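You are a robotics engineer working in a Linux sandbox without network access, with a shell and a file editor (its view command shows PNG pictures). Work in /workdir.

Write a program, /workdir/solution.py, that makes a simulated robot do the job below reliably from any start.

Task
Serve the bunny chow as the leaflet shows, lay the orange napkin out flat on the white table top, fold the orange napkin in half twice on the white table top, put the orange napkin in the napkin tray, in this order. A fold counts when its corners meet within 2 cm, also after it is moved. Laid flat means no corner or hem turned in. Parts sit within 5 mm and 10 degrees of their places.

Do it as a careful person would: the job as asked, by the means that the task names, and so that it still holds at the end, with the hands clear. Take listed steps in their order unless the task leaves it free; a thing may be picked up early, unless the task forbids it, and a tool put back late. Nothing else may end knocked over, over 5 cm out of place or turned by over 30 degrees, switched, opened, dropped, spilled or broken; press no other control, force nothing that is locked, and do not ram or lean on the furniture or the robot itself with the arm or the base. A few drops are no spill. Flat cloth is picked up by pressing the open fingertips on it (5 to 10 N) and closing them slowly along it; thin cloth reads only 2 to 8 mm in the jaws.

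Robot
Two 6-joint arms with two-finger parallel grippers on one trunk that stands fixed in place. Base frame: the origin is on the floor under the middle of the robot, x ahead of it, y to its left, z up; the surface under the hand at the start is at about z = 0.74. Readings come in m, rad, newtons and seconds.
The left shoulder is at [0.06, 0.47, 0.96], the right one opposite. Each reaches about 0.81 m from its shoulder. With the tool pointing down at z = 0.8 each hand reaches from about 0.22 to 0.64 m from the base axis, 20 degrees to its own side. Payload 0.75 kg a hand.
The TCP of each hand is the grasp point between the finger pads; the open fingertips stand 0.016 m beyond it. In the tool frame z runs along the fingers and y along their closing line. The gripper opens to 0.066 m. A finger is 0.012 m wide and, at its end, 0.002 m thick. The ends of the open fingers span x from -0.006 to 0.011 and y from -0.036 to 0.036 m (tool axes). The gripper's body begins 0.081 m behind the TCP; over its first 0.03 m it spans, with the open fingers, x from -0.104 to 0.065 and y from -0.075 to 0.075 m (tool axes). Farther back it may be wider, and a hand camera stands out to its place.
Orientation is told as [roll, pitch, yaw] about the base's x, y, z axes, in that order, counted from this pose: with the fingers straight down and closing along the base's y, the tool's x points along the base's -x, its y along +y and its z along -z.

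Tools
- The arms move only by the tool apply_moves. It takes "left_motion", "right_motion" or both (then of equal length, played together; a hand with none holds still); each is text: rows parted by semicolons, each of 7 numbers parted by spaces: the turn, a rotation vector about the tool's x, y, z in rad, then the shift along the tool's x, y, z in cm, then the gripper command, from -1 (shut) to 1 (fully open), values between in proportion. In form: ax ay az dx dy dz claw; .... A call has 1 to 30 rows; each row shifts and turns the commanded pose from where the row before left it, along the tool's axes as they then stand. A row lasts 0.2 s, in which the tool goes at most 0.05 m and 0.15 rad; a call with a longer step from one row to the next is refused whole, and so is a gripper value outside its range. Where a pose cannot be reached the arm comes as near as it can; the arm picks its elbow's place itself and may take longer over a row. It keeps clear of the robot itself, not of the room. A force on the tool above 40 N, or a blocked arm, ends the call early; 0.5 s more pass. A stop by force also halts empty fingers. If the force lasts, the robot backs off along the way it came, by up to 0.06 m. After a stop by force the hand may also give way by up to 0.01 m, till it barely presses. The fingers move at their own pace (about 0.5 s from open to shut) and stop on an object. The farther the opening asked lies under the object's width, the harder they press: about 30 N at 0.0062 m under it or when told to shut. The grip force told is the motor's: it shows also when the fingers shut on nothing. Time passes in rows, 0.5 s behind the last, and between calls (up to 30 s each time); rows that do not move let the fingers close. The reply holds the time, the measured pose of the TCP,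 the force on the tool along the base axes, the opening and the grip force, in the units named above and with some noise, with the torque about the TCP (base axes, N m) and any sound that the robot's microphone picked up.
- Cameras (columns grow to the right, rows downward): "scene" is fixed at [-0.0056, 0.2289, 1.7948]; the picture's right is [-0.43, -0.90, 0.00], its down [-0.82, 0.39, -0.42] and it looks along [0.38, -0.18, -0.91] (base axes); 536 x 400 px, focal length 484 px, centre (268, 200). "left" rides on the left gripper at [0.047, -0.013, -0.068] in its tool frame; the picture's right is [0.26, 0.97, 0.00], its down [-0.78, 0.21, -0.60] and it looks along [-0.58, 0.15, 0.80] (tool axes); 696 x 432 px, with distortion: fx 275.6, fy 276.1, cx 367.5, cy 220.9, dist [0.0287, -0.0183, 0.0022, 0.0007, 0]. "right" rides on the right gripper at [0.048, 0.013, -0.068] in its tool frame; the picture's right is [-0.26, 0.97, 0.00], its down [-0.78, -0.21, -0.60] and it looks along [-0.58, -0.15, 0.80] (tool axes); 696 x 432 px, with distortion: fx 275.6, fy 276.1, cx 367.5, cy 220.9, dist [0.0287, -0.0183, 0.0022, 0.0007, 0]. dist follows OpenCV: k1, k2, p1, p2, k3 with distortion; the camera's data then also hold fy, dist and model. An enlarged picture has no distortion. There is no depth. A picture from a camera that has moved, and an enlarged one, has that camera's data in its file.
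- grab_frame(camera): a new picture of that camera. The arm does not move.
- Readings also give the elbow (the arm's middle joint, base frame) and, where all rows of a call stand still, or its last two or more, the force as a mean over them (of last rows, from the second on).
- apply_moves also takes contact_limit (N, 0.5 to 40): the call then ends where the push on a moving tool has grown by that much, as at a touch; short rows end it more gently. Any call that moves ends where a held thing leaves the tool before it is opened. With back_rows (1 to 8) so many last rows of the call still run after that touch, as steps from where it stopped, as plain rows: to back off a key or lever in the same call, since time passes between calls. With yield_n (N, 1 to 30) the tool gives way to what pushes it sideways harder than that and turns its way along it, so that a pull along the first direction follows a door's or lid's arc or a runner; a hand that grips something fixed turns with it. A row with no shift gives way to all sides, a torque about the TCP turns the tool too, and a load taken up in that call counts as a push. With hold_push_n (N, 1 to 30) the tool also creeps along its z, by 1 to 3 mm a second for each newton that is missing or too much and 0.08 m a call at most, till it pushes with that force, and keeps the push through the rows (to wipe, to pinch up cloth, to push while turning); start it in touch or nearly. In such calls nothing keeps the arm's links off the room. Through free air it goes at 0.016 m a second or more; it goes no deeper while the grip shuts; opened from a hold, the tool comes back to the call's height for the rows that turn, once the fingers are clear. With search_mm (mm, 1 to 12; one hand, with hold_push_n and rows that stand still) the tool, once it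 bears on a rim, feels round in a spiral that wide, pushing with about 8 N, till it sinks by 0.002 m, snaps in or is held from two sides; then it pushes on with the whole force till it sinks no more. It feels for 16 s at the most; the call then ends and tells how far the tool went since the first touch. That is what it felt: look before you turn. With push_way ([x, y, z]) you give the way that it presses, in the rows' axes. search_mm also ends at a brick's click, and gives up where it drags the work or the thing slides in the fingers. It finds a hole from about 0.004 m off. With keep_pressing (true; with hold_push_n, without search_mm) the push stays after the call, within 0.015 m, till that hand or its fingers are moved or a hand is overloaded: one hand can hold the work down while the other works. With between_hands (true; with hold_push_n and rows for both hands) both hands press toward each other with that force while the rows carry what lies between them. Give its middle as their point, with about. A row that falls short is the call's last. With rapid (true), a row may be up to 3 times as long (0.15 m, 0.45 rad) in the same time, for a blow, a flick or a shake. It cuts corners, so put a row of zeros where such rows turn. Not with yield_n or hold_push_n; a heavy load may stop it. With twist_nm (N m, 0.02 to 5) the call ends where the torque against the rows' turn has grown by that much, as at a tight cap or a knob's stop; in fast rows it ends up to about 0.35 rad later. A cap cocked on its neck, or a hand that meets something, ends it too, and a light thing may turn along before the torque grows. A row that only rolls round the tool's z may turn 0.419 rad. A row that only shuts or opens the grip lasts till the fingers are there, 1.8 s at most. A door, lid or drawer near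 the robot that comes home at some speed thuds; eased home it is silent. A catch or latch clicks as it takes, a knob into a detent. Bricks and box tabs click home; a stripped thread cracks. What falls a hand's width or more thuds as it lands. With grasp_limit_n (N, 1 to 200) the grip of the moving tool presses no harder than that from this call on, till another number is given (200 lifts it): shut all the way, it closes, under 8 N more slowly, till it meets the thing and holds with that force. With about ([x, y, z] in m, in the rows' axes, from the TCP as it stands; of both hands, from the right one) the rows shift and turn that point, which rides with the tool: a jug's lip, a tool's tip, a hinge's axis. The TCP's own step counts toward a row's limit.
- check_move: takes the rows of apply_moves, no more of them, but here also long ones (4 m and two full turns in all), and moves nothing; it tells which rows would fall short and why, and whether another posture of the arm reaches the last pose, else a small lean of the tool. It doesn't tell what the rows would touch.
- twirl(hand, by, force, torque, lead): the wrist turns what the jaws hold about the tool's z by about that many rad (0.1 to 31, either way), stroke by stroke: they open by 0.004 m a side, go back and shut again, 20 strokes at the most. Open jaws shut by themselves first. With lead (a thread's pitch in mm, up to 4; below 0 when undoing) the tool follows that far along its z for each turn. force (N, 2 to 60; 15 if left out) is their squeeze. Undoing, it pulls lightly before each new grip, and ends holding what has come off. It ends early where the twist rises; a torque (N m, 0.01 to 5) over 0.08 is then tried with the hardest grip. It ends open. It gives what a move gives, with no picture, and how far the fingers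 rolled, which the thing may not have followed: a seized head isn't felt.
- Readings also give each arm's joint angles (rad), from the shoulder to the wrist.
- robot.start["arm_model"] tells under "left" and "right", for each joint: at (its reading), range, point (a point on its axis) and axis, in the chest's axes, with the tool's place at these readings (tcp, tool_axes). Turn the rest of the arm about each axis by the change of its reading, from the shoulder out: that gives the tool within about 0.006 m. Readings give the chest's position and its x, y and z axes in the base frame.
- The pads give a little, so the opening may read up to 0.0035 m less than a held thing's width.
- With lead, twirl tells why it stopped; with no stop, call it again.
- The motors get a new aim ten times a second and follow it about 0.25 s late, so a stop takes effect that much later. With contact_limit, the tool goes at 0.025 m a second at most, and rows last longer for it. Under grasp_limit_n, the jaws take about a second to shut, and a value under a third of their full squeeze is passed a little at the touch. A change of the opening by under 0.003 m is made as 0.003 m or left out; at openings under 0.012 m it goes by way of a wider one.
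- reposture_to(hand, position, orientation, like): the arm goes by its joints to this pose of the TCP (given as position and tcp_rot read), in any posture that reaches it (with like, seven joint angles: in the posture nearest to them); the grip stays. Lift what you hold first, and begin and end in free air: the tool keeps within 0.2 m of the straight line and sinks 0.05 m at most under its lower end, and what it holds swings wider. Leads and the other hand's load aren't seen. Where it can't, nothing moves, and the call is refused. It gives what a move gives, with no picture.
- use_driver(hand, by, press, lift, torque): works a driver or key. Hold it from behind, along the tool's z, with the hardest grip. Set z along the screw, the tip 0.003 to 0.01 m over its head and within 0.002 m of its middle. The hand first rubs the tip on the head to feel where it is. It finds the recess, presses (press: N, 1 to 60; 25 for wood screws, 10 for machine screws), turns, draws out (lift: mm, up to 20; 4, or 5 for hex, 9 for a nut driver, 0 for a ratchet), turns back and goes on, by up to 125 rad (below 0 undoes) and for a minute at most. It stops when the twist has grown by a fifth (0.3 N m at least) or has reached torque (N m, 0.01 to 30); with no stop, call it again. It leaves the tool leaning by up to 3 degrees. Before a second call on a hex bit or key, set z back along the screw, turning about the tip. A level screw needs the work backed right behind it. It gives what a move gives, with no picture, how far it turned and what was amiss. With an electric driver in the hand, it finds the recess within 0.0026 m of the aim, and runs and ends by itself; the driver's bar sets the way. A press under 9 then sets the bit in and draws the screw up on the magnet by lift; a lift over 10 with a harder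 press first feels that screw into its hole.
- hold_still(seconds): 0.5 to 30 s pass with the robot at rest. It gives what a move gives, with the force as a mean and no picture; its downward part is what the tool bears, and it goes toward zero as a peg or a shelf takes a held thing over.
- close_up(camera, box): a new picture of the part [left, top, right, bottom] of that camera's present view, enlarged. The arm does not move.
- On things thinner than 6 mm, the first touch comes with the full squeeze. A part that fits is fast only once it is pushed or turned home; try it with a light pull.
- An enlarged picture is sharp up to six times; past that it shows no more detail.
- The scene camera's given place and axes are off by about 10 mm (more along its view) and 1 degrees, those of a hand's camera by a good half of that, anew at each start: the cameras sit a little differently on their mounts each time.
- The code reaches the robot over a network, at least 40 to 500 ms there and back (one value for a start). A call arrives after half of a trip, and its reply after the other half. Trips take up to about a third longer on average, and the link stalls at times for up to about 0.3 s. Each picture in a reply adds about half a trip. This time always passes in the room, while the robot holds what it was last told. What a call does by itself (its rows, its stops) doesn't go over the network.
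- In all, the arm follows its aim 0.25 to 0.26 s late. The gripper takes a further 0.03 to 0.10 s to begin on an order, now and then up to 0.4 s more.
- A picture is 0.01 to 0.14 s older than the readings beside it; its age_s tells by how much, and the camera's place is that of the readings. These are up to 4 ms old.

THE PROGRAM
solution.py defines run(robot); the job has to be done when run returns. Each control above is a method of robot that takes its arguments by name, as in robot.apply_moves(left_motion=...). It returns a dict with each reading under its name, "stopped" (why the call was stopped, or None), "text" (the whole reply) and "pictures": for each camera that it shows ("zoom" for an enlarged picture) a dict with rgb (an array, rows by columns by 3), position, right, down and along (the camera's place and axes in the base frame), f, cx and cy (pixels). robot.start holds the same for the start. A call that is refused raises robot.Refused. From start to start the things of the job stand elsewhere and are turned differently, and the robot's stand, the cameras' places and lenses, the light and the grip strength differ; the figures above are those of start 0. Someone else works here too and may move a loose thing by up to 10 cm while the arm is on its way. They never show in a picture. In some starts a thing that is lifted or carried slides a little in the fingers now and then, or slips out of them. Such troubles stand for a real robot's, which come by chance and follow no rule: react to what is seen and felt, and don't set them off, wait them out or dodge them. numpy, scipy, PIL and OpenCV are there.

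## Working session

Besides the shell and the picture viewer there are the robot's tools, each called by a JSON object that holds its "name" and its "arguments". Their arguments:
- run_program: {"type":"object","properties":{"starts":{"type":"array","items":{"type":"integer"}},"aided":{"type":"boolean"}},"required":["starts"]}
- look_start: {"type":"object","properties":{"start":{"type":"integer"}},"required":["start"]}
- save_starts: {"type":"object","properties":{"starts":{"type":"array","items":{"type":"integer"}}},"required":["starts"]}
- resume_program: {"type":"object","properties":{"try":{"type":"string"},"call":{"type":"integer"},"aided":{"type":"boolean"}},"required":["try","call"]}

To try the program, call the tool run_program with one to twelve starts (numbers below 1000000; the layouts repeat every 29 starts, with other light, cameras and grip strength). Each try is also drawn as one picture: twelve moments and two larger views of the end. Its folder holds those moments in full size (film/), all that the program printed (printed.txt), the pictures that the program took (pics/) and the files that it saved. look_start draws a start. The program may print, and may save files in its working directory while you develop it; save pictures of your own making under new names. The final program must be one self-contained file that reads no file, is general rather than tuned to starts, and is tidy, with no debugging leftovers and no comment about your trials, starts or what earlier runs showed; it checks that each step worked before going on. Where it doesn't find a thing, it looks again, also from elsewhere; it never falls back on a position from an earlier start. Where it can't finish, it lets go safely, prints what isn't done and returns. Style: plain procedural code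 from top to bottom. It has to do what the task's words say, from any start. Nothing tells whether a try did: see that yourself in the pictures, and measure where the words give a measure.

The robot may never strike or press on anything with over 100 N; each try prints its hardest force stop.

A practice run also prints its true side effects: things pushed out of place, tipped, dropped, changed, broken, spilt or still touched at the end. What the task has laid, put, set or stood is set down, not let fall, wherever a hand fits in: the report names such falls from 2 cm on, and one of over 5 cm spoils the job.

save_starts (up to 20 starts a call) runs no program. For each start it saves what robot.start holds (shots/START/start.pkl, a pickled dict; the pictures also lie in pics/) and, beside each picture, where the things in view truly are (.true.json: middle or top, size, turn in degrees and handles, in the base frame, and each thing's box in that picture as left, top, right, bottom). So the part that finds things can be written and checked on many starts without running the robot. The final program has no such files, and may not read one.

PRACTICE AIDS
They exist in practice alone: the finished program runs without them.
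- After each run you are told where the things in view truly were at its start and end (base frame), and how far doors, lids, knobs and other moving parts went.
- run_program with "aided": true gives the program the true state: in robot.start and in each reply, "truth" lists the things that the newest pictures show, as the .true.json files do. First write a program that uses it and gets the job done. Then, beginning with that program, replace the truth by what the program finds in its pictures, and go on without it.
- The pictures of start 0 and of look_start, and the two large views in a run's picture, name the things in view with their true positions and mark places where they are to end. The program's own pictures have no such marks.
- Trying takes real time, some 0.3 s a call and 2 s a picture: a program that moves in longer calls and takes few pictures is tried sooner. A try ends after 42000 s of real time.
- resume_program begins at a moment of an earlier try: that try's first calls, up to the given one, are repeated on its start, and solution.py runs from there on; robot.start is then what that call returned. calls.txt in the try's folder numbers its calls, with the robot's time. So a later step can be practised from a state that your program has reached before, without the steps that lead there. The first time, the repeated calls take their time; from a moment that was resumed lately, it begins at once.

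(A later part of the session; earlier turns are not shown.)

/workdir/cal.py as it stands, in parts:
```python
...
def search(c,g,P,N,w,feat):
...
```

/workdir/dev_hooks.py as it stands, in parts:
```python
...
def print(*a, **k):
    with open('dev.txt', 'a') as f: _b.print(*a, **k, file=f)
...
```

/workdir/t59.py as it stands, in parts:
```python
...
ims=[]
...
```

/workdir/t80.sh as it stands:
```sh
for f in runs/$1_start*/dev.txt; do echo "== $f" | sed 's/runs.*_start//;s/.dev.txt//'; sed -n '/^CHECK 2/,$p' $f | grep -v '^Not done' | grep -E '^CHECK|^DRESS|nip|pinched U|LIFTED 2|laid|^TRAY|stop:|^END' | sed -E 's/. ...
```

{"name": "run_program", "arguments": {"starts": [97,103,94,107,112,126,132,123,136,141,95,106], "aided": true}}

```text
start 97: the program ran to its end; ended at 1233 s after 696 calls; force stops 0; side effects: none; picture: runs/201_start97/film.png
truly, at the start (base frame, m): serving board middle [0.356, -0.125, 0.748], turned -90.0 degrees; curry-filled loaf middle [0.563, -0.216, 0.77], turned -137.0 degrees; bread plug middle [0.518, 0.036, 0.752], turned -1.0 degrees; sambal spoon middle [0.586, -0.042, 0.746], turned 81.0 degrees; carrot sambal dish middle [0.31, -0.29, 0.756], turned 14.0 degrees; chutney dish middle [0.358, -0.397, 0.756], turned -140.0 degrees; raita dish middle [0.531, -0.35, 0.756], turned 39.0 degrees; orange napkin middle [0.47, 0.251, 0.757], its own corners [[0.455, 0.267, 0.741], [0.415, 0.215, 0.755], [0.449, 0.127, 0.741], [0.553, 0.3, 0.74]], 30% lying open; white table top top [0.556, 0.09, 0.74], turned -90.0 degrees; tray top [0.493, 0.509, 0.745], turned -93.0 degrees
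truly, at the end (base frame, m): serving board middle [0.358, -0.277, 0.748], turned -89.0 degrees; curry-filled loaf middle [0.358, -0.213, 0.779], turned 91.0 degrees; bread plug middle [0.36, -0.213, 0.812], turned 91.0 degrees; sambal spoon middle [0.304, -0.315, 0.755], turned -89.0 degrees; carrot sambal dish middle [0.408, -0.287, 0.765], turned 0.0 degrees; chutney dish middle [0.408, -0.352, 0.765], turned 131.0 degrees; raita dish middle [0.354, -0.321, 0.765], turned -47.0 degrees; orange napkin middle [0.374, -0.006, 0.744], its own corners [[0.446, -0.08, 0.742], [0.446, -0.073, 0.741], [0.423, -0.083, 0.741], [0.433, -0.077, 0.749]], 26% lying open; white table top top [0.556, 0.09, 0.74], turned -90.0 degrees; tray top [0.493, 0.509, 0.745], turned -93.0 degrees; napkin tray middle [0.493, 0.509, 0.754], turned -93.0 degrees; leaflet middle [0.747, -0.194, 0.873], turned -95.0 degrees

start 103: the program ran to its end; ended at 1077 s after 618 calls; force stops 0; side effects: none; picture: runs/201_start103/film.png
truly, at the start (base frame, m): serving board middle [0.306, -0.004, 0.748], turned -95.0 degrees; curry-filled loaf middle [0.479, -0.139, 0.77], turned -100.0 degrees; bread plug middle [0.512, -0.319, 0.752], turned 84.0 degrees; sambal spoon middle [0.482, 0.077, 0.746], turned -4.0 degrees; carrot sambal dish middle [0.502, -0.044, 0.756], turned -60.0 degrees; chutney dish middle [0.465, -0.227, 0.756], turned -73.0 degrees; raita dish middle [0.368, -0.362, 0.756], turned -10.0 degrees; orange napkin middle [0.424, 0.262, 0.755], its own corners [[0.404, 0.288, 0.741], [0.349, 0.258, 0.758], [0.358, 0.135, 0.741], [0.538, 0.26, 0.741]], 38% lying open; white table top top [0.506, 0.14, 0.74], turned -90.0 degrees; tray top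 [0.321, 0.474, 0.745], turned -82.0 degrees; napkin tray middle [0.321, 0.474, 0.754], turned -82.0 degrees; leaflet middle [0.691, -0.014, 0.873], turned -82.0 degrees
truly, at the end (base frame, m): serving board middle [0.292, -0.283, 0.748], turned -93.0 degrees; curry-filled loaf middle [0.296, -0.219, 0.779], turned 87.0 degrees; bread plug middle [0.297, -0.22, 0.812], turned -93.0 degrees; sambal spoon middle [0.235, -0.319, 0.755], turned -92.0 degrees; orange napkin middle [0.359, 0.037, 0.742], its own corners [[0.209, -0.103, 0.744], [0.222, 0.19, 0.744], [0.508, 0.174, 0.749], [0.478, -0.104, 0.751]], 97% lying open; white table top top [0.506, 0.14, 0.74], turned -90.0 degrees; tray top [0.321, 0.474, 0.745], turned -82.0 degrees; leaflet middle [0.696, -0.015, 0.873], turned -82.0 degrees; napkin tray middle [0.321, 0.474, 0.754], turned -82.0 degrees

start 94: the program ran to its end; ended at 1079 s after 654 calls; force stops 0; side effects: none; picture: runs/201_start94/film.png
truly, at the start (base frame, m): serving board middle [0.313, -0.077, 0.748], turned -88.0 degrees; curry-filled loaf middle [0.487, -0.305, 0.77], turned 133.0 degrees; bread plug middle [0.468, -0.171, 0.752], turned 114.0 degrees; sambal spoon middle [0.52, 0.07, 0.746], turned -166.0 degrees; carrot sambal dish middle [0.25, -0.242, 0.756], turned 104.0 degrees; chutney dish middle [0.539, -0.024, 0.756], turned 35.0 degrees; raita dish middle [0.341, -0.259, 0.756], turned -174.0 degrees; orange napkin middle [0.385, 0.293, 0.76], its own corners [[0.371, 0.318, 0.741], [0.307, 0.247, 0.74], [0.361, 0.182, 0.741], [0.507, 0.354, 0.741]], 33% lying open; white table top top [0.506, 0.14, 0.74], turned -90.0 degrees; tray top [0.343, 0.558, 0.745], turned -71.0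 degrees
truly, at the end (base frame, m): serving board middle [0.336, -0.285, 0.748], turned -84.0 degrees; curry-filled loaf middle [0.329, -0.222, 0.779], turned -84.0 degrees; bread plug middle [0.328, -0.224, 0.812], turned -84.0 degrees; sambal spoon middle [0.286, -0.328, 0.755], turned -82.0 degrees; carrot sambal dish middle [0.386, -0.292, 0.765], turned 20.0 degrees; chutney dish middle [0.393, -0.355, 0.765], turned 100.0 degrees; raita dish middle [0.336, -0.329, 0.765], turned -125.0 degrees; orange napkin middle [0.458, 0.031, 0.741], its own corners [[0.604, 0.162, 0.744], [0.594, -0.129, 0.741], [0.306, -0.098, 0.744], [0.324, 0.188, 0.749]], 94% lying open; white table top top [0.506, 0.14, 0.74], turned -90.0 degrees; tray top [0.343, 0.558, 0.745], turned -71.0 degrees; leaflet middle [0.715, -0.024, 0.873], turned -91.0 degrees; napkin tray middle [0.343, 0.558, 0.754], turned -71.0 degrees

start 107: the program ran to its end; ended at 1063 s after 667 calls; force stops 0; side effects: none; picture: runs/201_start107/film.png
truly, at the start (base frame, m): serving board middle [0.346, -0.206, 0.748], turned -93.0 degrees; curry-filled loaf middle [0.407, -0.476, 0.77], turned -152.0 degrees; bread plug middle [0.511, -0.2, 0.752], turned -160.0 degrees; sambal spoon middle [0.499, -0.035, 0.746], turned 99.0 degrees; carrot sambal dish middle [0.504, -0.295, 0.756], turned 165.0 degrees; chutney dish middle [0.453, -0.382, 0.756], turned -164.0 degrees; raita dish middle [0.263, -0.397, 0.756], turned 18.0 degrees; orange napkin middle [0.448, 0.127, 0.756], its own corners [[0.415, 0.139, 0.74], [0.391, 0.061, 0.769], [0.494, 0.002, 0.754], [0.508, 0.198, 0.742]], 31% lying open; tray top [0.461, 0.447, 0.745], turned -60.0 degrees; napkin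 tray middle [0.461, 0.447, 0.754], turned -60.0 degrees
truly, at the end (base frame, m): serving board middle [0.342, -0.271, 0.748], turned -92.0 degrees; curry-filled loaf middle [0.345, -0.207, 0.779], turned 87.0 degrees; bread plug middle [0.347, -0.207, 0.812], turned 87.0 degrees; sambal spoon middle [0.283, -0.307, 0.755], turned -94.0 degrees; carrot sambal dish middle [0.391, -0.285, 0.765], turned 87.0 degrees; chutney dish middle [0.389, -0.348, 0.765], turned 104.0 degrees; raita dish middle [0.335, -0.315, 0.765], turned 1.0 degrees; orange napkin middle [0.439, 0.02, 0.742], its own corners [[0.305, -0.095, 0.741], [0.58, -0.133, 0.741], [0.574, 0.155, 0.742], [0.324, 0.142, 0.741]], 88% lying open; white table top top [0.506, 0.04, 0.74], turned -90.0 degrees; tray top [0.461, 0.447, 0.745], turned -60.0 degrees; leaflet middle [0.707, -0.164, 0.873], turned -89.0 degrees; napkin tray middle [0.461, 0.447, 0.754], turned -60.0 degrees

start 112: the program ran to its end; ended at 917 s after 590 calls; force stops 0; side effects: none; picture: runs/201_start112/film.png
truly, at the start (base frame, m): serving board middle [0.289, -0.176, 0.748], turned -89.0 degrees; curry-filled loaf middle [0.386, -0.354, 0.77], turned 110.0 degrees; bread plug middle [0.429, -0.174, 0.752], turned 156.0 degrees; sambal spoon middle [0.498, -0.069, 0.746], turned 153.0 degrees; carrot sambal dish middle [0.519, -0.353, 0.756], turned 6.0 degrees; chutney dish middle [0.279, -0.461, 0.756], turned 32.0 degrees; raita dish middle [0.317, -0.02, 0.756], turned 10.0 degrees; orange napkin middle [0.382, 0.151, 0.762], its own corners [[0.359, 0.17, 0.74], [0.339, 0.112, 0.751], [0.432, 0.032, 0.741], [0.43, 0.231, 0.741]], 26% lying open; white table top top [0.506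, 0.04, 0.74], turned -90.0 degrees; tray top [0.403, 0.452, 0.745], turned -67.0 degrees; napkin tray middle [0.403, 0.452, 0.754], turned -67.0 degrees; leaflet middle [0.704, -0.14, 0.873], turned -85.0 degrees
truly, at the end (base frame, m): serving board middle [0.289, -0.277, 0.748], turned -89.0 degrees; curry-filled loaf middle [0.288, -0.211, 0.779], turned 91.0 degrees; bread plug middle [0.289, -0.212, 0.812], turned 91.0 degrees; sambal spoon middle [0.233, -0.317, 0.755], turned -89.0 degrees; carrot sambal dish middle [0.338, -0.287, 0.765], turned -83.0 degrees; chutney dish middle [0.339, -0.351, 0.765], turned -55.0 degrees; raita dish middle [0.284, -0.32, 0.765], turned 82.0 degrees; orange napkin middle [0.377, -0.007, 0.744], its own corners [[0.447, -0.079, 0.743], [0.445, -0.077, 0.741], [0.435, -0.083, 0.741], [0.446, -0.077, 0.751]], 26% lying open; white table top top [0.506, 0.04, 0.74], turned -90.0 degrees; tray top [0.403, 0.452, 0.745], turned -67.0 degrees; napkin tray middle [0.403, 0.452, 0.754], turned -67.0 degrees; leaflet middle [0.704, -0.14, 0.873], turned -85.0 degrees

start 126: the program ran to its end; ended at 1069 s after 643 calls; force stops 0; side effects: none; picture: runs/201_start126/film.png
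truly, at the start (base frame, m): serving board middle [0.356, -0.125, 0.748], turned -90.0 degrees; curry-filled loaf middle [0.563, -0.216, 0.77], turned -137.0 degrees; bread plug middle [0.518, 0.036, 0.752], turned -1.0 degrees; sambal spoon middle [0.586, -0.042, 0.746], turned 81.0 degrees; carrot sambal dish middle [0.31, -0.29, 0.756], turned 14.0 degrees; chutney dish middle [0.358, -0.397, 0.756], turned -140.0 degrees; raita dish middle [0.531, -0.35, 0.756], turned 39.0 degrees; orange napkin middle [0.47, 0.251, 0.757], its own corners [[0.455, 0.267, 0.741], [0.415, 0.215, 0.755], [0.449, 0.127, 0.741], [0.553, 0.3, 0.74]], 30% lying open; white table top top [0.556, 0.09, 0.74], turned -90.0 degrees; tray top [0.493, 0.509, 0.745], turned -93.0 degrees; napkin tray middle [0.493, 0.509, 0.754], turned -93.0 degrees; leaflet middle [0.747, -0.194, 0.873], turned -95.0 degrees
truly, at the end (base frame, m): serving board middle [0.363, -0.276, 0.748], turned -88.0 degrees; curry-filled loaf middle [0.363, -0.212, 0.779], turned 92.0 degrees; bread plug middle [0.362, -0.21, 0.812], turned 91.0 degrees; sambal spoon middle [0.31, -0.317, 0.755], turned -87.0 degrees; carrot sambal dish middle [0.413, -0.286, 0.765], turned -73.0 degrees; chutney dish middle [0.415, -0.35, 0.765], turned 131.0 degrees; raita dish middle [0.36, -0.32, 0.765], turned 72.0 degrees; orange napkin middle [0.465, 0.066, 0.742], its own corners [[0.337, 0.208, 0.741], [0.31, -0.072, 0.75], [0.592, -0.078, 0.743], [0.567, 0.168, 0.74]], 89% lying open; white table top top [0.556, 0.09, 0.74], turned -90.0 degrees; tray top [0.493, 0.509, 0.745], turned -93.0 degrees; napkin tray middle [0.493, 0.509, 0.754], turned -93.0 degrees; leaflet middle [0.747, -0.194, 0.873], turned -95.0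 degrees

start 132: the program ran to its end; ended at 1165 s after 730 calls; force stops 0; side effects: none; picture: runs/201_start132/film.png
truly, at the start (base frame, m): serving board middle [0.306, -0.004, 0.748], turned -95.0 degrees; curry-filled loaf middle [0.479, -0.139, 0.77], turned -100.0 degrees; bread plug middle [0.512, -0.319, 0.752], turned 84.0 degrees; sambal spoon middle [0.482, 0.077, 0.746], turned -4.0 degrees; carrot sambal dish middle [0.502, -0.044, 0.756], turned -60.0 degrees; chutney dish middle [0.465, -0.227, 0.756], turned -73.0 degrees; raita dish middle [0.368, -0.362, 0.756], turned -10.0 degrees; orange napkin middle [0.424, 0.262, 0.755], its own corners [[0.404, 0.288, 0.741], [0.349, 0.258, 0.758], [0.358, 0.135, 0.741], [0.538, 0.26, 0.741]], 38% lying open; white table top top [0.506, 0.14, 0.74], turned -90.0 degrees; tray top [0.321, 0.474, 0.745], turned -82.0 degrees; napkin tray middle [0.321, 0.474, 0.754], turned -82.0 degrees
truly, at the end (base frame, m): serving board middle [0.289, -0.285, 0.748], turned -94.0 degrees; curry-filled loaf middle [0.294, -0.221, 0.779], turned -94.0 degrees; bread plug middle [0.296, -0.222, 0.812], turned -94.0 degrees; sambal spoon middle [0.23, -0.318, 0.755], turned -94.0 degrees; carrot sambal dish middle [0.338, -0.3, 0.765], turned -63.0 degrees; chutney dish middle [0.333, -0.363, 0.765], turned -169.0 degrees; raita dish middle [0.282, -0.328, 0.765], turned 5.0 degrees; orange napkin middle [0.408, 0.001, 0.741], its own corners [[0.556, -0.06, 0.75], [0.266, -0.076, 0.744], [0.267, -0.074, 0.743], [0.562, -0.057, 0.741]], 51% lying open; white table top top [0.506, 0.14, 0.74], turned -90.0 degrees; leaflet middle [0.696, -0.015, 0.873], turned -83.0 degrees

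start 123: the program ran to its end; ended at 1051 s after 649 calls; force stops 0; side effects: none; picture: runs/201_start123/film.png
truly, at the start (base frame, m): serving board middle [0.313, -0.077, 0.748], turned -88.0 degrees; curry-filled loaf middle [0.487, -0.305, 0.77], turned 133.0 degrees; bread plug middle [0.468, -0.171, 0.752], turned 114.0 degrees; sambal spoon middle [0.52, 0.07, 0.746], turned -166.0 degrees; carrot sambal dish middle [0.25, -0.242, 0.756], turned 104.0 degrees; chutney dish middle [0.539, -0.024, 0.756], turned 35.0 degrees; raita dish middle [0.341, -0.259, 0.756], turned -174.0 degrees; orange napkin middle [0.385, 0.293, 0.76], its own corners [[0.371, 0.318, 0.741], [0.307, 0.247, 0.74], [0.361, 0.182, 0.741], [0.507, 0.354, 0.741]], 33% lying open; white table top top [0.506, 0.14, 0.74], turned -90.0 degrees; tray top [0.343, 0.558, 0.745], turned -71.0 degrees; napkin tray middle [0.343, 0.558, 0.754], turned -71.0 degrees; leaflet middle [0.715, -0.024, 0.873], turned -91.0 degrees
truly, at the end (base frame, m): serving board middle [0.332, -0.286, 0.748], turned -84.0 degrees; curry-filled loaf middle [0.326, -0.221, 0.779], turned -84.0 degrees; bread plug middle [0.326, -0.219, 0.812], turned -84.0 degrees; sambal spoon middle [0.282, -0.33, 0.755], turned -82.0 degrees; carrot sambal dish middle [0.383, -0.292, 0.765], turned 20.0 degrees; chutney dish middle [0.39, -0.356, 0.765], turned -14.0 degrees; raita dish middle [0.332, -0.33, 0.765], turned -124.0 degrees; orange napkin middle [0.405, 0.026, 0.741], its own corners [[0.556, 0.164, 0.749], [0.545, -0.13, 0.742], [0.254, -0.113, 0.742], [0.273, 0.163, 0.751]], 98% lying open; white table top top [0.506, 0.14, 0.74], turned -90.0 degrees; tray top [0.343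, 0.558, 0.745], turned -71.0 degrees; leaflet middle [0.715, -0.024, 0.873], turned -91.0 degrees; napkin tray middle [0.343, 0.558, 0.754], turned -71.0 degrees

start 136: the program ran to its end; ended at 1107 s after 656 calls; force stops 0; side effects: none; picture: runs/201_start136/film.png
truly, at the start (base frame, m): serving board middle [0.346, -0.206, 0.748], turned -93.0 degrees; curry-filled loaf middle [0.407, -0.476, 0.77], turned -152.0 degrees; bread plug middle [0.511, -0.2, 0.752], turned -160.0 degrees; sambal spoon middle [0.499, -0.035, 0.746], turned 99.0 degrees; carrot sambal dish middle [0.504, -0.295, 0.756], turned 165.0 degrees; chutney dish middle [0.453, -0.382, 0.756], turned -164.0 degrees; raita dish middle [0.263, -0.397, 0.756], turned 18.0 degrees; orange napkin middle [0.448, 0.127, 0.756], its own corners [[0.415, 0.139, 0.74], [0.391, 0.061, 0.769], [0.494, 0.002, 0.754], [0.508, 0.198, 0.742]], 31% lying open; white table top top [0.506, 0.04, 0.74], turned -90.0 degrees; tray top [0.461, 0.447, 0.745], turned -60.0 degrees; leaflet middle [0.707, -0.164, 0.873], turned -89.0 degrees
truly, at the end (base frame, m): serving board middle [0.342, -0.285, 0.748], turned -93.0 degrees; curry-filled loaf middle [0.346, -0.222, 0.779], turned 87.0 degrees; bread plug middle [0.347, -0.221, 0.812], turned 86.0 degrees; sambal spoon middle [0.285, -0.322, 0.755], turned -93.0 degrees; carrot sambal dish middle [0.39, -0.3, 0.765], turned 87.0 degrees; chutney dish middle [0.387, -0.364, 0.765], turned 105.0 degrees; raita dish middle [0.335, -0.329, 0.765], turned 2.0 degrees; orange napkin middle [0.49, 0.051, 0.744], its own corners [[0.575, -0.098, 0.75], [0.542, 0.126, 0.741], [0.402, 0.232, 0.749], [0.319, -0.043, 0.742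]], 81% lying open; white table top top [0.506, 0.04, 0.74], turned -90.0 degrees; leaflet middle [0.707, -0.164, 0.873], turned -89.0 degrees; napkin tray middle [0.461, 0.447, 0.754], turned -60.0 degrees

start 141: the program ran to its end; ended at 781 s after 503 calls; force stops 0; side effects: none; picture: runs/201_start141/film.png
truly, at the start (base frame, m): serving board middle [0.289, -0.176, 0.748], turned -89.0 degrees; curry-filled loaf middle [0.386, -0.354, 0.77], turned 110.0 degrees; bread plug middle [0.429, -0.174, 0.752], turned 156.0 degrees; sambal spoon middle [0.498, -0.069, 0.746], turned 153.0 degrees; carrot sambal dish middle [0.519, -0.353, 0.756], turned 6.0 degrees; chutney dish middle [0.279, -0.461, 0.756], turned 32.0 degrees; raita dish middle [0.317, -0.02, 0.756], turned 10.0 degrees; orange napkin middle [0.382, 0.151, 0.762], its own corners [[0.359, 0.17, 0.74], [0.339, 0.112, 0.751], [0.432, 0.032, 0.741], [0.43, 0.231, 0.741]], 26% lying open; white table top top [0.506, 0.04, 0.74], turned -90.0 degrees; tray top [0.403, 0.452, 0.745], turned -67.0 degrees; napkin tray middle [0.403, 0.452, 0.754], turned -67.0 degrees
truly, at the end (base frame, m): serving board middle [0.296, -0.277, 0.748], turned -89.0 degrees; curry-filled loaf middle [0.294, -0.214, 0.779], turned 91.0 degrees; bread plug middle [0.294, -0.214, 0.816], turned 91.0 degrees; sambal spoon middle [0.24, -0.318, 0.755], turned -89.0 degrees; carrot sambal dish middle [0.346, -0.287, 0.765], turned 24.0 degrees; chutney dish middle [0.347, -0.352, 0.765], turned -55.0 degrees; raita dish middle [0.292, -0.321, 0.765], turned -64.0 degrees; orange napkin middle [0.381, -0.005, 0.745], its own corners [[0.453, -0.075, 0.745], [0.451, -0.074,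 0.743], [0.43, -0.043, 0.749], [0.452, -0.072, 0.753]], 26% lying open; white table top top [0.506, 0.04, 0.74], turned -90.0 degrees; tray top [0.403, 0.452, 0.745], turned -67.0 degrees; napkin tray middle [0.403, 0.452, 0.754], turned -67.0 degrees; leaflet middle [0.704, -0.14, 0.873], turned -85.0 degrees

start 95: the program ran to its end; ended at 844 s after 539 calls; force stops 0; side effects: none; picture: runs/201_start95/film.png
truly, at the start (base frame, m): serving board middle [0.293, -0.067, 0.748], turned -87.0 degrees; curry-filled loaf middle [0.48, -0.174, 0.77], turned 85.0 degrees; bread plug middle [0.311, -0.301, 0.752], turned -95.0 degrees; sambal spoon middle [0.503, -0.043, 0.746], turned 108.0 degrees; carrot sambal dish middle [0.516, -0.353, 0.756], turned -104.0 degrees; chutney dish middle [0.562, -0.154, 0.756], turned 70.0 degrees; raita dish middle [0.31, -0.38, 0.756], turned 47.0 degrees; orange napkin middle [0.455, 0.181, 0.76], its own corners [[0.439, 0.205, 0.74], [0.402, 0.144, 0.758], [0.46, 0.046, 0.741], [0.534, 0.232, 0.742]], 27% lying open; white table top top [0.506, 0.04, 0.74], turned -90.0 degrees; tray top [0.357, 0.433, 0.745], turned -79.0 degrees; napkin tray middle [0.357, 0.433, 0.754], turned -79.0 degrees
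truly, at the end (base frame, m): serving board middle [0.307, -0.279, 0.748], turned -85.0 degrees; curry-filled loaf middle [0.303, -0.214, 0.779], turned -85.0 degrees; bread plug middle [0.303, -0.214, 0.812], turned 95.0 degrees; sambal spoon middle [0.255, -0.323, 0.755], turned -84.0 degrees; carrot sambal dish middle [0.358, -0.287, 0.765], turned -159.0 degrees; chutney dish middle [0.363, -0.35, 0.765], turned -14.0 degrees; raita dish middle [0.307, -0.324, 0.765], turned 68.0 degrees; orange napkin middle [0.375, -0.005, 0.743], its own corners [[0.447, -0.074, 0.741], [0.446, -0.074, 0.741], [0.435, -0.074, 0.741], [0.449, -0.074, 0.743]], 26% lying open; white table top top [0.506, 0.04, 0.74], turned -90.0 degrees; tray top [0.357, 0.433, 0.745], turned -79.0 degrees; napkin tray middle [0.357, 0.433, 0.754], turned -79.0 degrees; leaflet middle [0.707, -0.158, 0.873], turned -91.0 degrees

start 106: the program ran to its end; ended at 1093 s after 591 calls; force stops 0; side effects: none; picture: runs/201_start106/film.png
truly, at the start (base frame, m): serving board middle [0.352, -0.203, 0.748], turned -100.0 degrees; curry-filled loaf middle [0.49, -0.406, 0.77], turned 177.0 degrees; bread plug middle [0.516, 0.005, 0.752], turned -99.0 degrees; sambal spoon middle [0.571, -0.149, 0.746], turned -145.0 degrees; carrot sambal dish middle [0.534, -0.28, 0.756], turned -168.0 degrees; chutney dish middle [0.592, -0.427, 0.756], turned 164.0 degrees; raita dish middle [0.342, -0.377, 0.756], turned 4.0 degrees; orange napkin middle [0.45, 0.182, 0.761], its own corners [[0.433, 0.206, 0.74], [0.396, 0.166, 0.756], [0.453, 0.049, 0.741], [0.541, 0.247, 0.742]], 29% lying open; white table top top [0.556, 0.04, 0.74], turned -90.0 degrees; tray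 top [0.45, 0.402, 0.745], turned -80.0 degrees; napkin tray middle [0.45, 0.402, 0.754], turned -80.0 degrees; leaflet middle [0.753, -0.145, 0.873], turned -93.0 degrees
truly, at the end (base frame, m): serving board middle [0.34, -0.29, 0.748], turned -100.0 degrees; curry-filled loaf middle [0.352, -0.226, 0.779], turned 80.0 degrees; bread plug middle [0.353, -0.228, 0.812], turned 81.0 degrees; sambal spoon middle [0.277, -0.318, 0.755], turned -101.0 degrees; carrot sambal dish middle [0.386, -0.311, 0.765], turned 93.0 degrees; chutney dish middle [0.375, -0.374, 0.765], turned 65.0 degrees; raita dish middle [0.329, -0.333, 0.765], turned -44.0 degrees; orange napkin middle [0.512, 0.002, 0.745], its own corners [[0.581, 0.18, 0.741], [0.621, -0.104, 0.744], [0.557, -0.144, 0.743], [0.338, 0.043, 0.741]], 63% lying open; white table top top [0.556, 0.04, 0.74], turned -90.0 degrees; leaflet middle [0.753, -0.145, 0.873], turned -93.0 degrees; napkin tray middle [0.45, 0.402, 0.754], turned -80.0 degrees
```

```bash
cd /workdir && cat > t82.py <<'E'
import glob,re,sys
for f in sorted(glob.glob('runs/%s_*/dev.txt'%sys.argv[1]),key=lambda f:int(f.split('start')[1].split('/')[0])%29):
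    if len(sys.argv)>2 and f.split('start')[1].split('/')[0] not in sys.argv[2:]: continue
    print('\n==',f[5:-8],end='')
    for l in open(f):
        m=re.match(r'LAY share ([\d.]+) slack (-?\d+) side (\d+) \[(.*?)\](.*)',l)
        if m:
            z=re.findall(r'-?\d+,-?\d+,(-?\d+) ',m[5]+' ')[:4];d=re.search(r'\[(.*)\]',m[5])
            print('\n',m[1][1:],m[2],m[3],''.join('%d'%min(9,float(x)*10) for x in m[4].split()),'z'+','.join(z),d[1].replace(' ','') if d else '',end='')
        elif l.startswith('   pair'): print(' |pair',l.split()[1],len(re.findall('left|right',l)),'FLIP'*('True' in l),end='')
        elif l.startswith('   span'): print(' sp',l.split()[1][2:5],end='')
        elif l.startswith('   stroke'): print(' stroke',end='')
        elif l.startswith('   unroll'): print(' unr',end='')
        elif l.startswith('   brush'): print(' BRUSH',end='')
        elif 'stop:' in l: print(' STOP',end='')
        elif 'no corner' in l: print(' nc',end='')
        elif 'checkpoint flat' in l: print(' FLAT',l.split()[-1],end='')
print()
E
python3 t82.py 201; bash t80.sh 201 | sed -e 's/^ \[[0-9,]*\] nip \[[^]]*\] nip/ nip/' -e 's/| laid.*CHECK 4/ => /' -e 's/\[0\.00[0-9]*,0\.00[0-9]*\] \(True\|False\)//' | grep -v '^$' | cut -c1-170
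```

```text
== 201_start94
 .320 232 112 8080 z1,0,1,1 96,85,226,141,136,227 |pair 1 2  stroke
 .446 164 116 4000 z1,1,3,0 74,214,258,153,233,219 |pair 1 2  stroke
 .685 114 192 0008 z1,45,4,1 131,271,276,197,313,281 |pair -1 2  stroke
 .755 112 217 0808 z1,1,5,1 164,287,276,225,353,310
 .781 108 232 0808 z1,1,6,1 187,284,277,216,361,311
 .860 37 249 0498 z1,1,5,1 239,293,282,222,356,371 unr unr
 .929 19 260 0598 z1,1,5,1 278,295,279,225,369,390
 .944 16 264 0697 z1,1,5,1 284,296,281,233,370,400 BRUSH
 .895 26 270 0898 z1,1,5,1 281,288,273,270,385,400
 .902 22 272 0897 z1,1,5,1 282,290,274,269,387,401 |pair 1 2 FLIP nc sp 224
 .779 41 220 8568 z1,1,7,1 287,214,264,179,354,320
 .720 64 222 8078 z1,1,7,2 282,208,272,177,332,342 |pair 1 2  sp 235
 .799 49 246 8080 z5,1,4,10 264,266,284,237,380,363
== 201_start123
 .319 232 111 8070 z1,0,1,1 96,85,226,141,136,227 |pair 1 2  stroke
 .455 160 120 4000 z1,1,3,0 92,216,258,151,236,233 |pair 1 2  stroke
 .664 125 184 0008 z1,33,4,1 102,262,277,192,312,247 |pair 1 2  nc sp 218
 .917 24 275 0998 z1,1,5,1 288,276,278,278,408,383
 .946 7 282 4998 z1,1,6,1 291,289,280,279,406,399
 .939 9 278 0998 z1,1,6,1 290,288,279,278,403,400 BRUSH
 .878 31 271 0997 z1,1,6,1 279,284,274,269,382,400
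 .884 28 274 0998 z1,1,5,1 279,285,274,269,385,398
 .945 8 279 0997 z1,1,1,1 291,293,281,280,412,397 BRUSH
 .914 15 280 0998 z1,1,1,1 284,293,278,275,399,400 |pair -1 2 FLIP sp 230
 .819 43 242 5098 z11,5,3,10 288,231,283,192,348,361
 .809 51 240 8797 z6,6,4,12 287,234,284,196,331,381
 .784 36 230 9688 z2,7,3,12 285,234,285,180,347,355 |pair -1 2  nc sp 228
 .832 30 260 9668 z8,3,1,2 287,262,254,264,392,361
 .921 25 274 9498 z8,3,2,12 290,288,270,274,413,379
== 201_start95
 .259 239 92 0090 z0,18,1,2 74,115,200,99,160,159 |pair 1 2  sp 221
 .872 29 260 6896 z1,1,9,1 288,257,286,271,395,385
 .942 6 280 9995 z1,1,9,1 290,282,293,291,403,414
 .953 5 287 8987 z1,1,8,1 291,285,293,292,403,418 FLAT 639.2
== 201_start97
 .286 221 115 0080 z1,15,1,0 67,95,202,103,140,163 |pair 1 2  stroke
 .358 213 128 0090 z1,13,1,1 70,157,251,121,205,177 |pair 1 2  nc sp 212
 .862 48 245 4994 z1,1,6,0 290,266,258,250,404,345
 .926 17 268 0897 z1,2,1,1 290,289,277,270,401,394
 .932 14 277 0997 z1,1,1,1 289,290,281,274,402,400 unr unr
 .939 13 279 0897 z1,2,1,1 291,292,282,274,403,402 BRUSH
 .889 28 267 0997 z1,1,1,1 285,285,279,270,388,403
 .896 27 276 0896 z1,2,1,8 283,288,284,272,389,408
 .949 11 289 0998 z1,2,1,7 292,293,288,286,416,404 BRUSH
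 .943 8 290 6998 z1,1,1,7 290,291,290,288,405,415 FLAT 826.5 STOP
== 201_start126
 .285 223 118 0080 z1,15,1,0 67,95,202,103,140,163 |pair 1 2  stroke
 .358 213 130 0080 z1,12,1,1 70,156,251,121,205,176 |pair 1 2  nc sp 219
 .876 54 238 0996 z1,1,4,1 289,278,254,224,409,321
 .871 36 245 0997 z1,2,4,1 282,283,253,218,388,339
 .879 32 246 0897 z1,2,4,1 281,285,253,220,389,340 unr unr
 .889 34 247 0897 z1,2,3,1 285,284,250,224,393,339
 .870 26 236 4887 z1,2,4,1 282,284,250,216,387,337
 .911 35 250 0997 z1,2,3,1 289,290,258,226,408,335 |pair -1 2  sp 228
 .839 72 251 0978 z4,2,4,1 275,261,252,218,399,303
 .864 54 259 0867 z2,1,4,1 268,277,249,225,395,319
 .848 66 253 0858 z1,1,4,1 256,276,244,221,392,306 unr unr
 .883 62 258 0907 z2,1,4,1 271,278,246,227,399,314
 .845 49 255 0968 z2,10,4,1 264,278,241,223,386,319 |pair 1 2  nc sp 201
 .884 45 240 0685 z1,23,3,0 277,270,257,225,382,341
== 201_start103
 .362 199 120 4090 z1,18,1,1 65,124,219,137,160,190 |pair 1 2  stroke
 .441 176 112 0490 z1,11,1,1 86,171,239,155,230,203 |pair -1 2  stroke
 .562 168 166 0008 z1,1,1,1 148,180,277,181,297,240 |pair 1 2  stroke
 .457 179 114 0490 z1,1,1,1 148,180,217,157,298,179 |pair 1 1  sp ne
 .319 149 84 0507 z1,20,1,1 80,269,276,72,345,34 |pair 1 2  sp 222
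 .372 149 129 0607 z1,3,1,3 138,251,251,123,342,18 |pair 1 2  sp 248
 .365 102 60 0600 z1,3,1,2 128,263,260,120,372,20 |pair 1 2  sp 238
 .650 125 175 0085 z1,1,1,1 235,199,258,136,383,168 |pair -1 2  nc sp 181
 .810 50 253 6880 z9,1,10,11 266,266,270,235,381,352
== 201_start132
 .361 188 102 4090 z1,18,1,1 65,124,219,137,160,190 |pair 1 2  stroke
 .451 176 108 0490 z1,6,2,1 93,162,241,154,233,202 |pair 1 2  sp 198
 .893 38 265 0998 z1,1,7,1 290,277,258,278,406,373
 .899 21 253 0896 z1,1,7,13 288,284,263,269,394,385
 .864 25 246 4998 z1,1,7,13 284,283,264,259,386,384 unr unr
 .900 21 264 0997 z1,1,6,8 285,284,266,274,390,394
 .894 23 260 0996 z1,1,7,9 284,285,270,269,389,394
 .938 20 268 0998 z1,1,4,8 291,294,275,276,411,392 BRUSH
 .853 23 272 0998 z1,1,5,12 283,285,266,266,389,389 |pair -1 2 FLIP sp 232
 .821 45 239 7095 z9,2,4,10 275,203,278,200,353,332
 .767 57 229 8795 z9,2,4,12 274,191,277,207,332,348 |pair -1 2  nc sp 235
 .871 24 262 8488 z5,1,4,10 287,261,289,261,387,391
 .934 12 285 7789 z3,2,4,10 292,283,290,278,399,409
 .951 4 288 8788 z4,1,6,10 294,290,289,282,409,409 FLAT 1061.1
== 201_start106
 .282 205 130 9098 z0,16,1,2 57,131,217,116,158,167 |pair 1 2 
 .313 211 112 5070 z0,18,4,2 63,124,222,113,151,172 |pair 1 2  stroke
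 .394 188 107 8000 z1,1,3,1 118,135,266,116,226,208 |pair 1 2  sp 220
 .925 17 276 8890 z1,1,1,1 290,279,285,287,407,400
 .939 14 284 8994 z1,1,1,1 292,285,289,292,416,403
 .959 2 292 8994 z1,1,1,1 295,293,293,294,416,414 FLAT 782.3
 .320 164 91 8700 z1,38,13,9 284,60,285,65,313,264 |pair 1 2  nc sp 245
== 201_start107
 .297 224 121 4009 z0,29,1,2 87,123,198,110,160,182 |pair 1 2 
 .318 207 119 0076 z1,29,1,2 105,98,195,115,156,195 |pair 1 2  sp 141
 .535 171 188 0890 z1,1,2,1 184,236,217,102,318,143 |pair -1 2  sp 168
 .735 72 216 4057 z1,1,3,1 223,191,272,180,290,325 |pair 1 2  sp 232
 .714 59 202 8885 z1,1,17,1 289,165,253,187,345,298 |pair -1 2  sp 228
 .755 67 225 0598 z1,2,10,1 290,178,261,199,339,327
 .753 61 222 0796 z1,2,8,1 288,168,253,219,323,340 |pair 1 1  STOP sp ne
 .466 175 125 8004 z1,3,25,1 236,210,154,109,50,331 |pair 1 2  nc sp 201
 .565 145 167 9000 z6,8,15,1 193,241,187,143,180,325 |pair 1 1  sp ne
 .406 168 48 5050 z1,1,8,17 190,155,189,153,323,123 |pair -1 2  nc nc sp 132
 .760 85 186 6405 z1,1,1,1 244,284,240,118,331,270
 .843 41 196 7546 z1,1,1,1 283,291,256,158,368,315
 .806 48 196 7576 z1,1,1,1 275,284,249,160,355,317 |pair 1 2  sp 228
 .872 48 243 6077 z1,1,1,1 279,282,252,238,383,358
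== 201_start136
 .297 223 120 4009 z0,29,1,2 87,123,198,110,160,182 |pair 1 2 
 .322 202 120 0084 z1,28,8,2 108,89,199,117,156,198 |pair 1 2  sp 152
 .493 171 157 0497 z7,1,14,1 92,275,226,84,309,98 |pair -1 2  stroke
 .486 173 154 0597 z9,1,10,1 90,264,224,82,302,100 |pair 1 1  sp ne
 .599 173 179 0860 z1,1,1,1 208,216,227,154,84,331 |pair -1 2  STOP sp 204
 .823 45 230 9798 z1,1,1,2 290,203,277,287,349,394
 .808 34 238 9798 z1,1,1,2 290,203,279,289,365,382
 .885 23 251 8898 z1,1,1,3 297,215,288,298,359,411 unr unr
 .894 23 249 9898 z1,1,1,3 295,223,288,298,366,410
 .862 19 257 8798 z1,1,1,3 295,228,285,292,378,397 |pair 1 1  sp ne
 .425 154 80 4000 z1,0,9,3 202,180,182,182,363,48 |pair 1 2  stroke
 .408 146 146 0060 z2,1,9,3 196,186,186,161,329,46 |pair 1 1  sp ne
 .422 131 135 0050 z12,1,7,3 218,178,164,214,374,37 |pair 1 2  nc sp 229
== 201_start112
 .244 225 120 5049 z0,11,1,1 62,123,199,94,156,150 |pair 1 2  sp 210
 .865 22 264 8994 z1,1,6,7 290,255,273,287,390,391
 .911 17 277 8996 z1,1,6,7 291,287,279,292,413,400
 .938 5 285 7997 z1,1,9,7 296,293,283,292,414,409 unr unr
 .936 6 283 9997 z1,1,10,7 295,291,286,290,413,408
 .948 5 288 8997 z1,1,11,7 295,295,287,291,413,413 FLAT 609.6
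== 201_start141
 .245 225 121 5049 z0,11,1,1 62,123,199,94,156,150 |pair 1 2  sp 217
 .894 19 264 8896 z1,1,6,6 292,264,284,289,403,396
 .922 14 280 8897 z1,1,1,6 293,281,287,293,415,401
 .951 2 290 9997 z1,1,1,5 296,291,293,293,417,412 FLAT 556.3
== 103
== 106
 |CHECK 2 true 31 excess [-3. 5.] unfilled 0.040 hump 13 |END 1093.1
== 107
== 112
 |CHECK 2 true 10 excess [-2. 2.] unfilled 0.049 hump 7
 nip [2.1/16,2.8/11] | U 35 L 33  |seen [[125,115],[118,115]] true [110 113 111 118] 
 nip [3.2/12,2.8/10] | U 35 L 36  |seen [[119,116],[119,117]] true [115 118 113 120]   =>  true 16 excess [-1. 2.] unfilled 0.044 hump 14 |END 917.2
== 123
== 126
== 132
 |CHECK 2 true 10 excess [3. 2.] unfilled 0.035 hump 5 |END 1164.6
== 136
== 141
 |CHECK 2 true 6 excess [-3. -0.] unfilled 0.032 hump 8
 nip [3.7/8,3.1/5] | U 33 L 31  |seen [[122,118],[122,118]] true [113 120 114 124]   =>  true 40 excess [-0. 1.] unfilled 0.045 hump 12 |END 780.6
== 94
== 95
 |CHECK 2 true 6 excess [-2. 2.] unfilled 0.042 hump 6
 nip [3.7/9,3.7/12] | U 33 L 33  |seen [[121,119],[122,120]] true [117 115 119 113]   =>  true 14 excess [1. 3.] unfilled 0.052 hump 10 |END 843.7
== 97
 |CHECK 2 true 6 excess [-2. 5.] unfilled 0.040 hump 7
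 nip [3.2/8,2.6/18] | U 46 L 34  |seen [[127,120],[117,120]] true [106 109 118 114]  | [14,14] [655] the held thing left 
 nip [7.7/0,8.6/2] nip [3.5/12,3.2/8] | U 46 L 30  |seen [[122,125],[119,122]] true [104 105 121 107]   =>  true 25 excess [0. 3.] unfilled 0.071 hump 16 |END 1232.6
```

```bash
cd /workdir && for s in 126 123 132 136 107 97; do echo == $s; grep -E -A1 "^   span" runs/201_start$s/dev.txt | grep -v "^--" | sed -e "s/d01,12,23,30,02,13//" | awk '/span/{printf "%.3f %s%s ",$2,$3,$4;next}{print}' | tr -s ' '; done; grep -h "touch.*gap" runs/201_start{126,123,132,97}/dev.txt | sed 's/.*loose//' | head -20
```

```text
== 126
0.220 [0.0017,0.0018] 316,188,69 299,-86,58 308,-104,323 311,144,289 open 0.11 top 324 [275, 266, 250, 224, 387, 326]
0.229 [0.0017,0.0022] 520,169,316 506,-103,291 540,-107,39 502,173,53 open 0.1 top 321 [274, 254, 283, 264, 392, 364]
0.202 [0.0016,0.0017] 297,183,74 285,-72,60 304,-92,321 297,177,273 open 0.1 top 324 [256, 262, 273, 199, 370, 328]
== 123
0.219 [0.0018,0.0018] 325,173,57 283,-74,58 314,-112,315 314,170,297 open 0.1 top 326 [251, 262, 283, 240, 385, 343]
0.230 [0.0018,0.0018] 308,171,316 299,-118,292 310,-108,55 310,167,65 open 0.08 top 326 [290, 237, 275, 251, 382, 365]
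0.228 [0.0021,0.0021] 548,172,60 519,-106,56 511,-116,294 516,152,313 open 0.09 top 322 [280, 238, 269, 256, 373, 364]
== 132
0.198 [0.0019,0.0016] 340,169,64 274,-87,59 295,-91,321 329,158,314 open 0.09 top 326 [264, 263, 251, 250, 368, 358]
0.232 [0.0019,0.0019] 294,170,316 286,-120,292 296,-102,53 291,159,67 open 0.08 top 324 [291, 240, 261, 249, 378, 358]
0.236 [0.0016,0.0019] 524,155,58 506,-125,63 496,-115,304 503,169,299 open 0.07 top 323 [281, 241, 284, 242, 366, 377]
== 136
0.152 [0.0018,0.0019] 271,134,115 292,42,89 325,-83,306 318,72,169 open 0.17 top 324 [98, 253, 207, 95, 294, 89]
0.000 [0.0021,0.0] 340,156,4 317,72,64 481,-121,10 406,85,1 open 0.51 top 87 [106, 259, 219, 97, 311, 110]
0.205 [0.0029,0.0022] 521,-100,48 531,178,81 528,150,303 511,-84,267 open 0.11 top 321 [280, 224, 237, 220, 357, 322]
0.000 [0.066,0.0022] 546,-109,70 579,130,1 348,132,1 344,-155,2 open 0.76 top 81 [251, 231, 287, 218, 319, 369]
0.000 [0.066,0.0022] 471,-152,77 437,26,1 267,100,12 415,-16,3 open 0.41 top 86 [197, 186, 188, 165, 331, 47]
0.229 [0.0016,0.0019] 328,-109,315 337,134,241 245,184,141 298,-51,82 open 0.13 top 333 [254, 145, 248, 242, 351, 247]
== 107
0.142 [0.0017,0.0022] 346,158,107 298,19,93 307,-71,312 317,102,171 open 0.15 top 335 [148, 237, 223, 90, 310, 115]
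0.168 [0.0012,0.0017] 471,147,282 515,-83,295 529,-101,58 541,170,35 open 0.11 top 313 [235, 238, 272, 258, 339, 364]
0.232 [0.0019,0.0029] 327,165,88 306,-113,86 306,-106,324 310,151,285 open 0.08 top 324 [279, 238, 260, 198, 360, 331]
0.229 [0.0022,0.0017] 527,172,275 530,-94,273 501,-119,106 530,138,79 open 0.1 top 323 [266, 171, 260, 199, 338, 302]
0.000 [0.0655,0.0019] 273,151,1 257,-117,72 415,-126,9 488,120,1 open 0.7 top 92 [278, 170, 257, 217, 311, 338]
0.201 [0.0014,0.0024] 342,-6,70 322,-90,309 303,149,316 324,153,80 open 0.11 top 327 [254, 240, 237, 160, 293, 334]
0.000 [0.0022,0.0458] 410,4,1 592,-53,7 530,159,88 363,140,1 open 0.5 top 92 [191, 235, 189, 144, 214, 300]
0.133 [0.0019,0.0019] 529,-21,286 512,-67,72 550,174,56 523,92,266 open 0.13 top 320 [220, 245, 227, 115, 302, 251]
0.229 [0.0019,0.0019] 314,-78,54 321,-110,299 312,169,310 317,143,61 open 0.11 top 322 [247, 279, 250, 221, 356, 347]
== 97
0.212 [0.0019,0.0016] 309,193,67 294,-85,59 308,-100,326 314,141,290 open 0.11 top 334 [279, 268, 244, 229, 391, 324]
 [13, 13] gap [(0.0018, 33), (0.0018, 34)] 0 [3, 5]
 [13, 13] gap [(0.0017, 33), (0.0023, 5)] 0 [4, 4]
 [13, 13] gap [(0.0016, 33), (0.0017, 33)] 0 [4, 3]
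 [12, 12] gap [(0.0032, 4), (0.0032, 5)] 0 [3, 5]
 [12, 12] gap [(0.0021, 33), (0.0018, 33)] 0 [4, 3]
 [12, 12] gap [(0.0021, 9), (0.0024, 4)] 0 [3, 4]
 [13, 13] gap [(0.0038, 5), (0.0038, 5)] 0 [7, 5]
 [13, 13] gap [(0.0019, 33), (0.0019, 33)] 0 [6, 4]
 [13, 14] gap [(0.0032, 4), (0.0019, 33)] 0 [5, 4]
 [14, 13] gap [(0.0019, 33), (0.0019, 33)] 0 [4, 3]
 [11, 11] gap [(0.0019, 33), (0.0016, 33)] 0 [4, 6]
 [12, 12] gap [(0.0016, 33), (0.0019, 33)] 0 [3, 2]
```

```bash
cd /workdir && python3 - <<'E'
import glob,cv2,numpy as np
rows=[]
for s,idx in ((126,[0,1,2,7,8,13]),(123,[0,1,2,3,10,11]),(132,[0,1,2,8,9,11]),(136,[0,1,2,4,5,9]),(107,[1,2,3,4,5,13])):
    fs=sorted(glob.glob('runs/201_start%d/x*_lay.png'%s));ims=[]
    for i in idx:
        im=cv2.imread(fs[i]);im=cv2.resize(im,(330,330),interpolation=cv2.INTER_AREA);cv2.putText(im,'%d:%d'%(s,i),(2,14),0,.5,(0,160,0),2);ims.append(im)
    rows.append(np.hstack(ims))
cv2.imwrite('v/a.png',np.vstack(rows))
E
```

```text
(no output)
```

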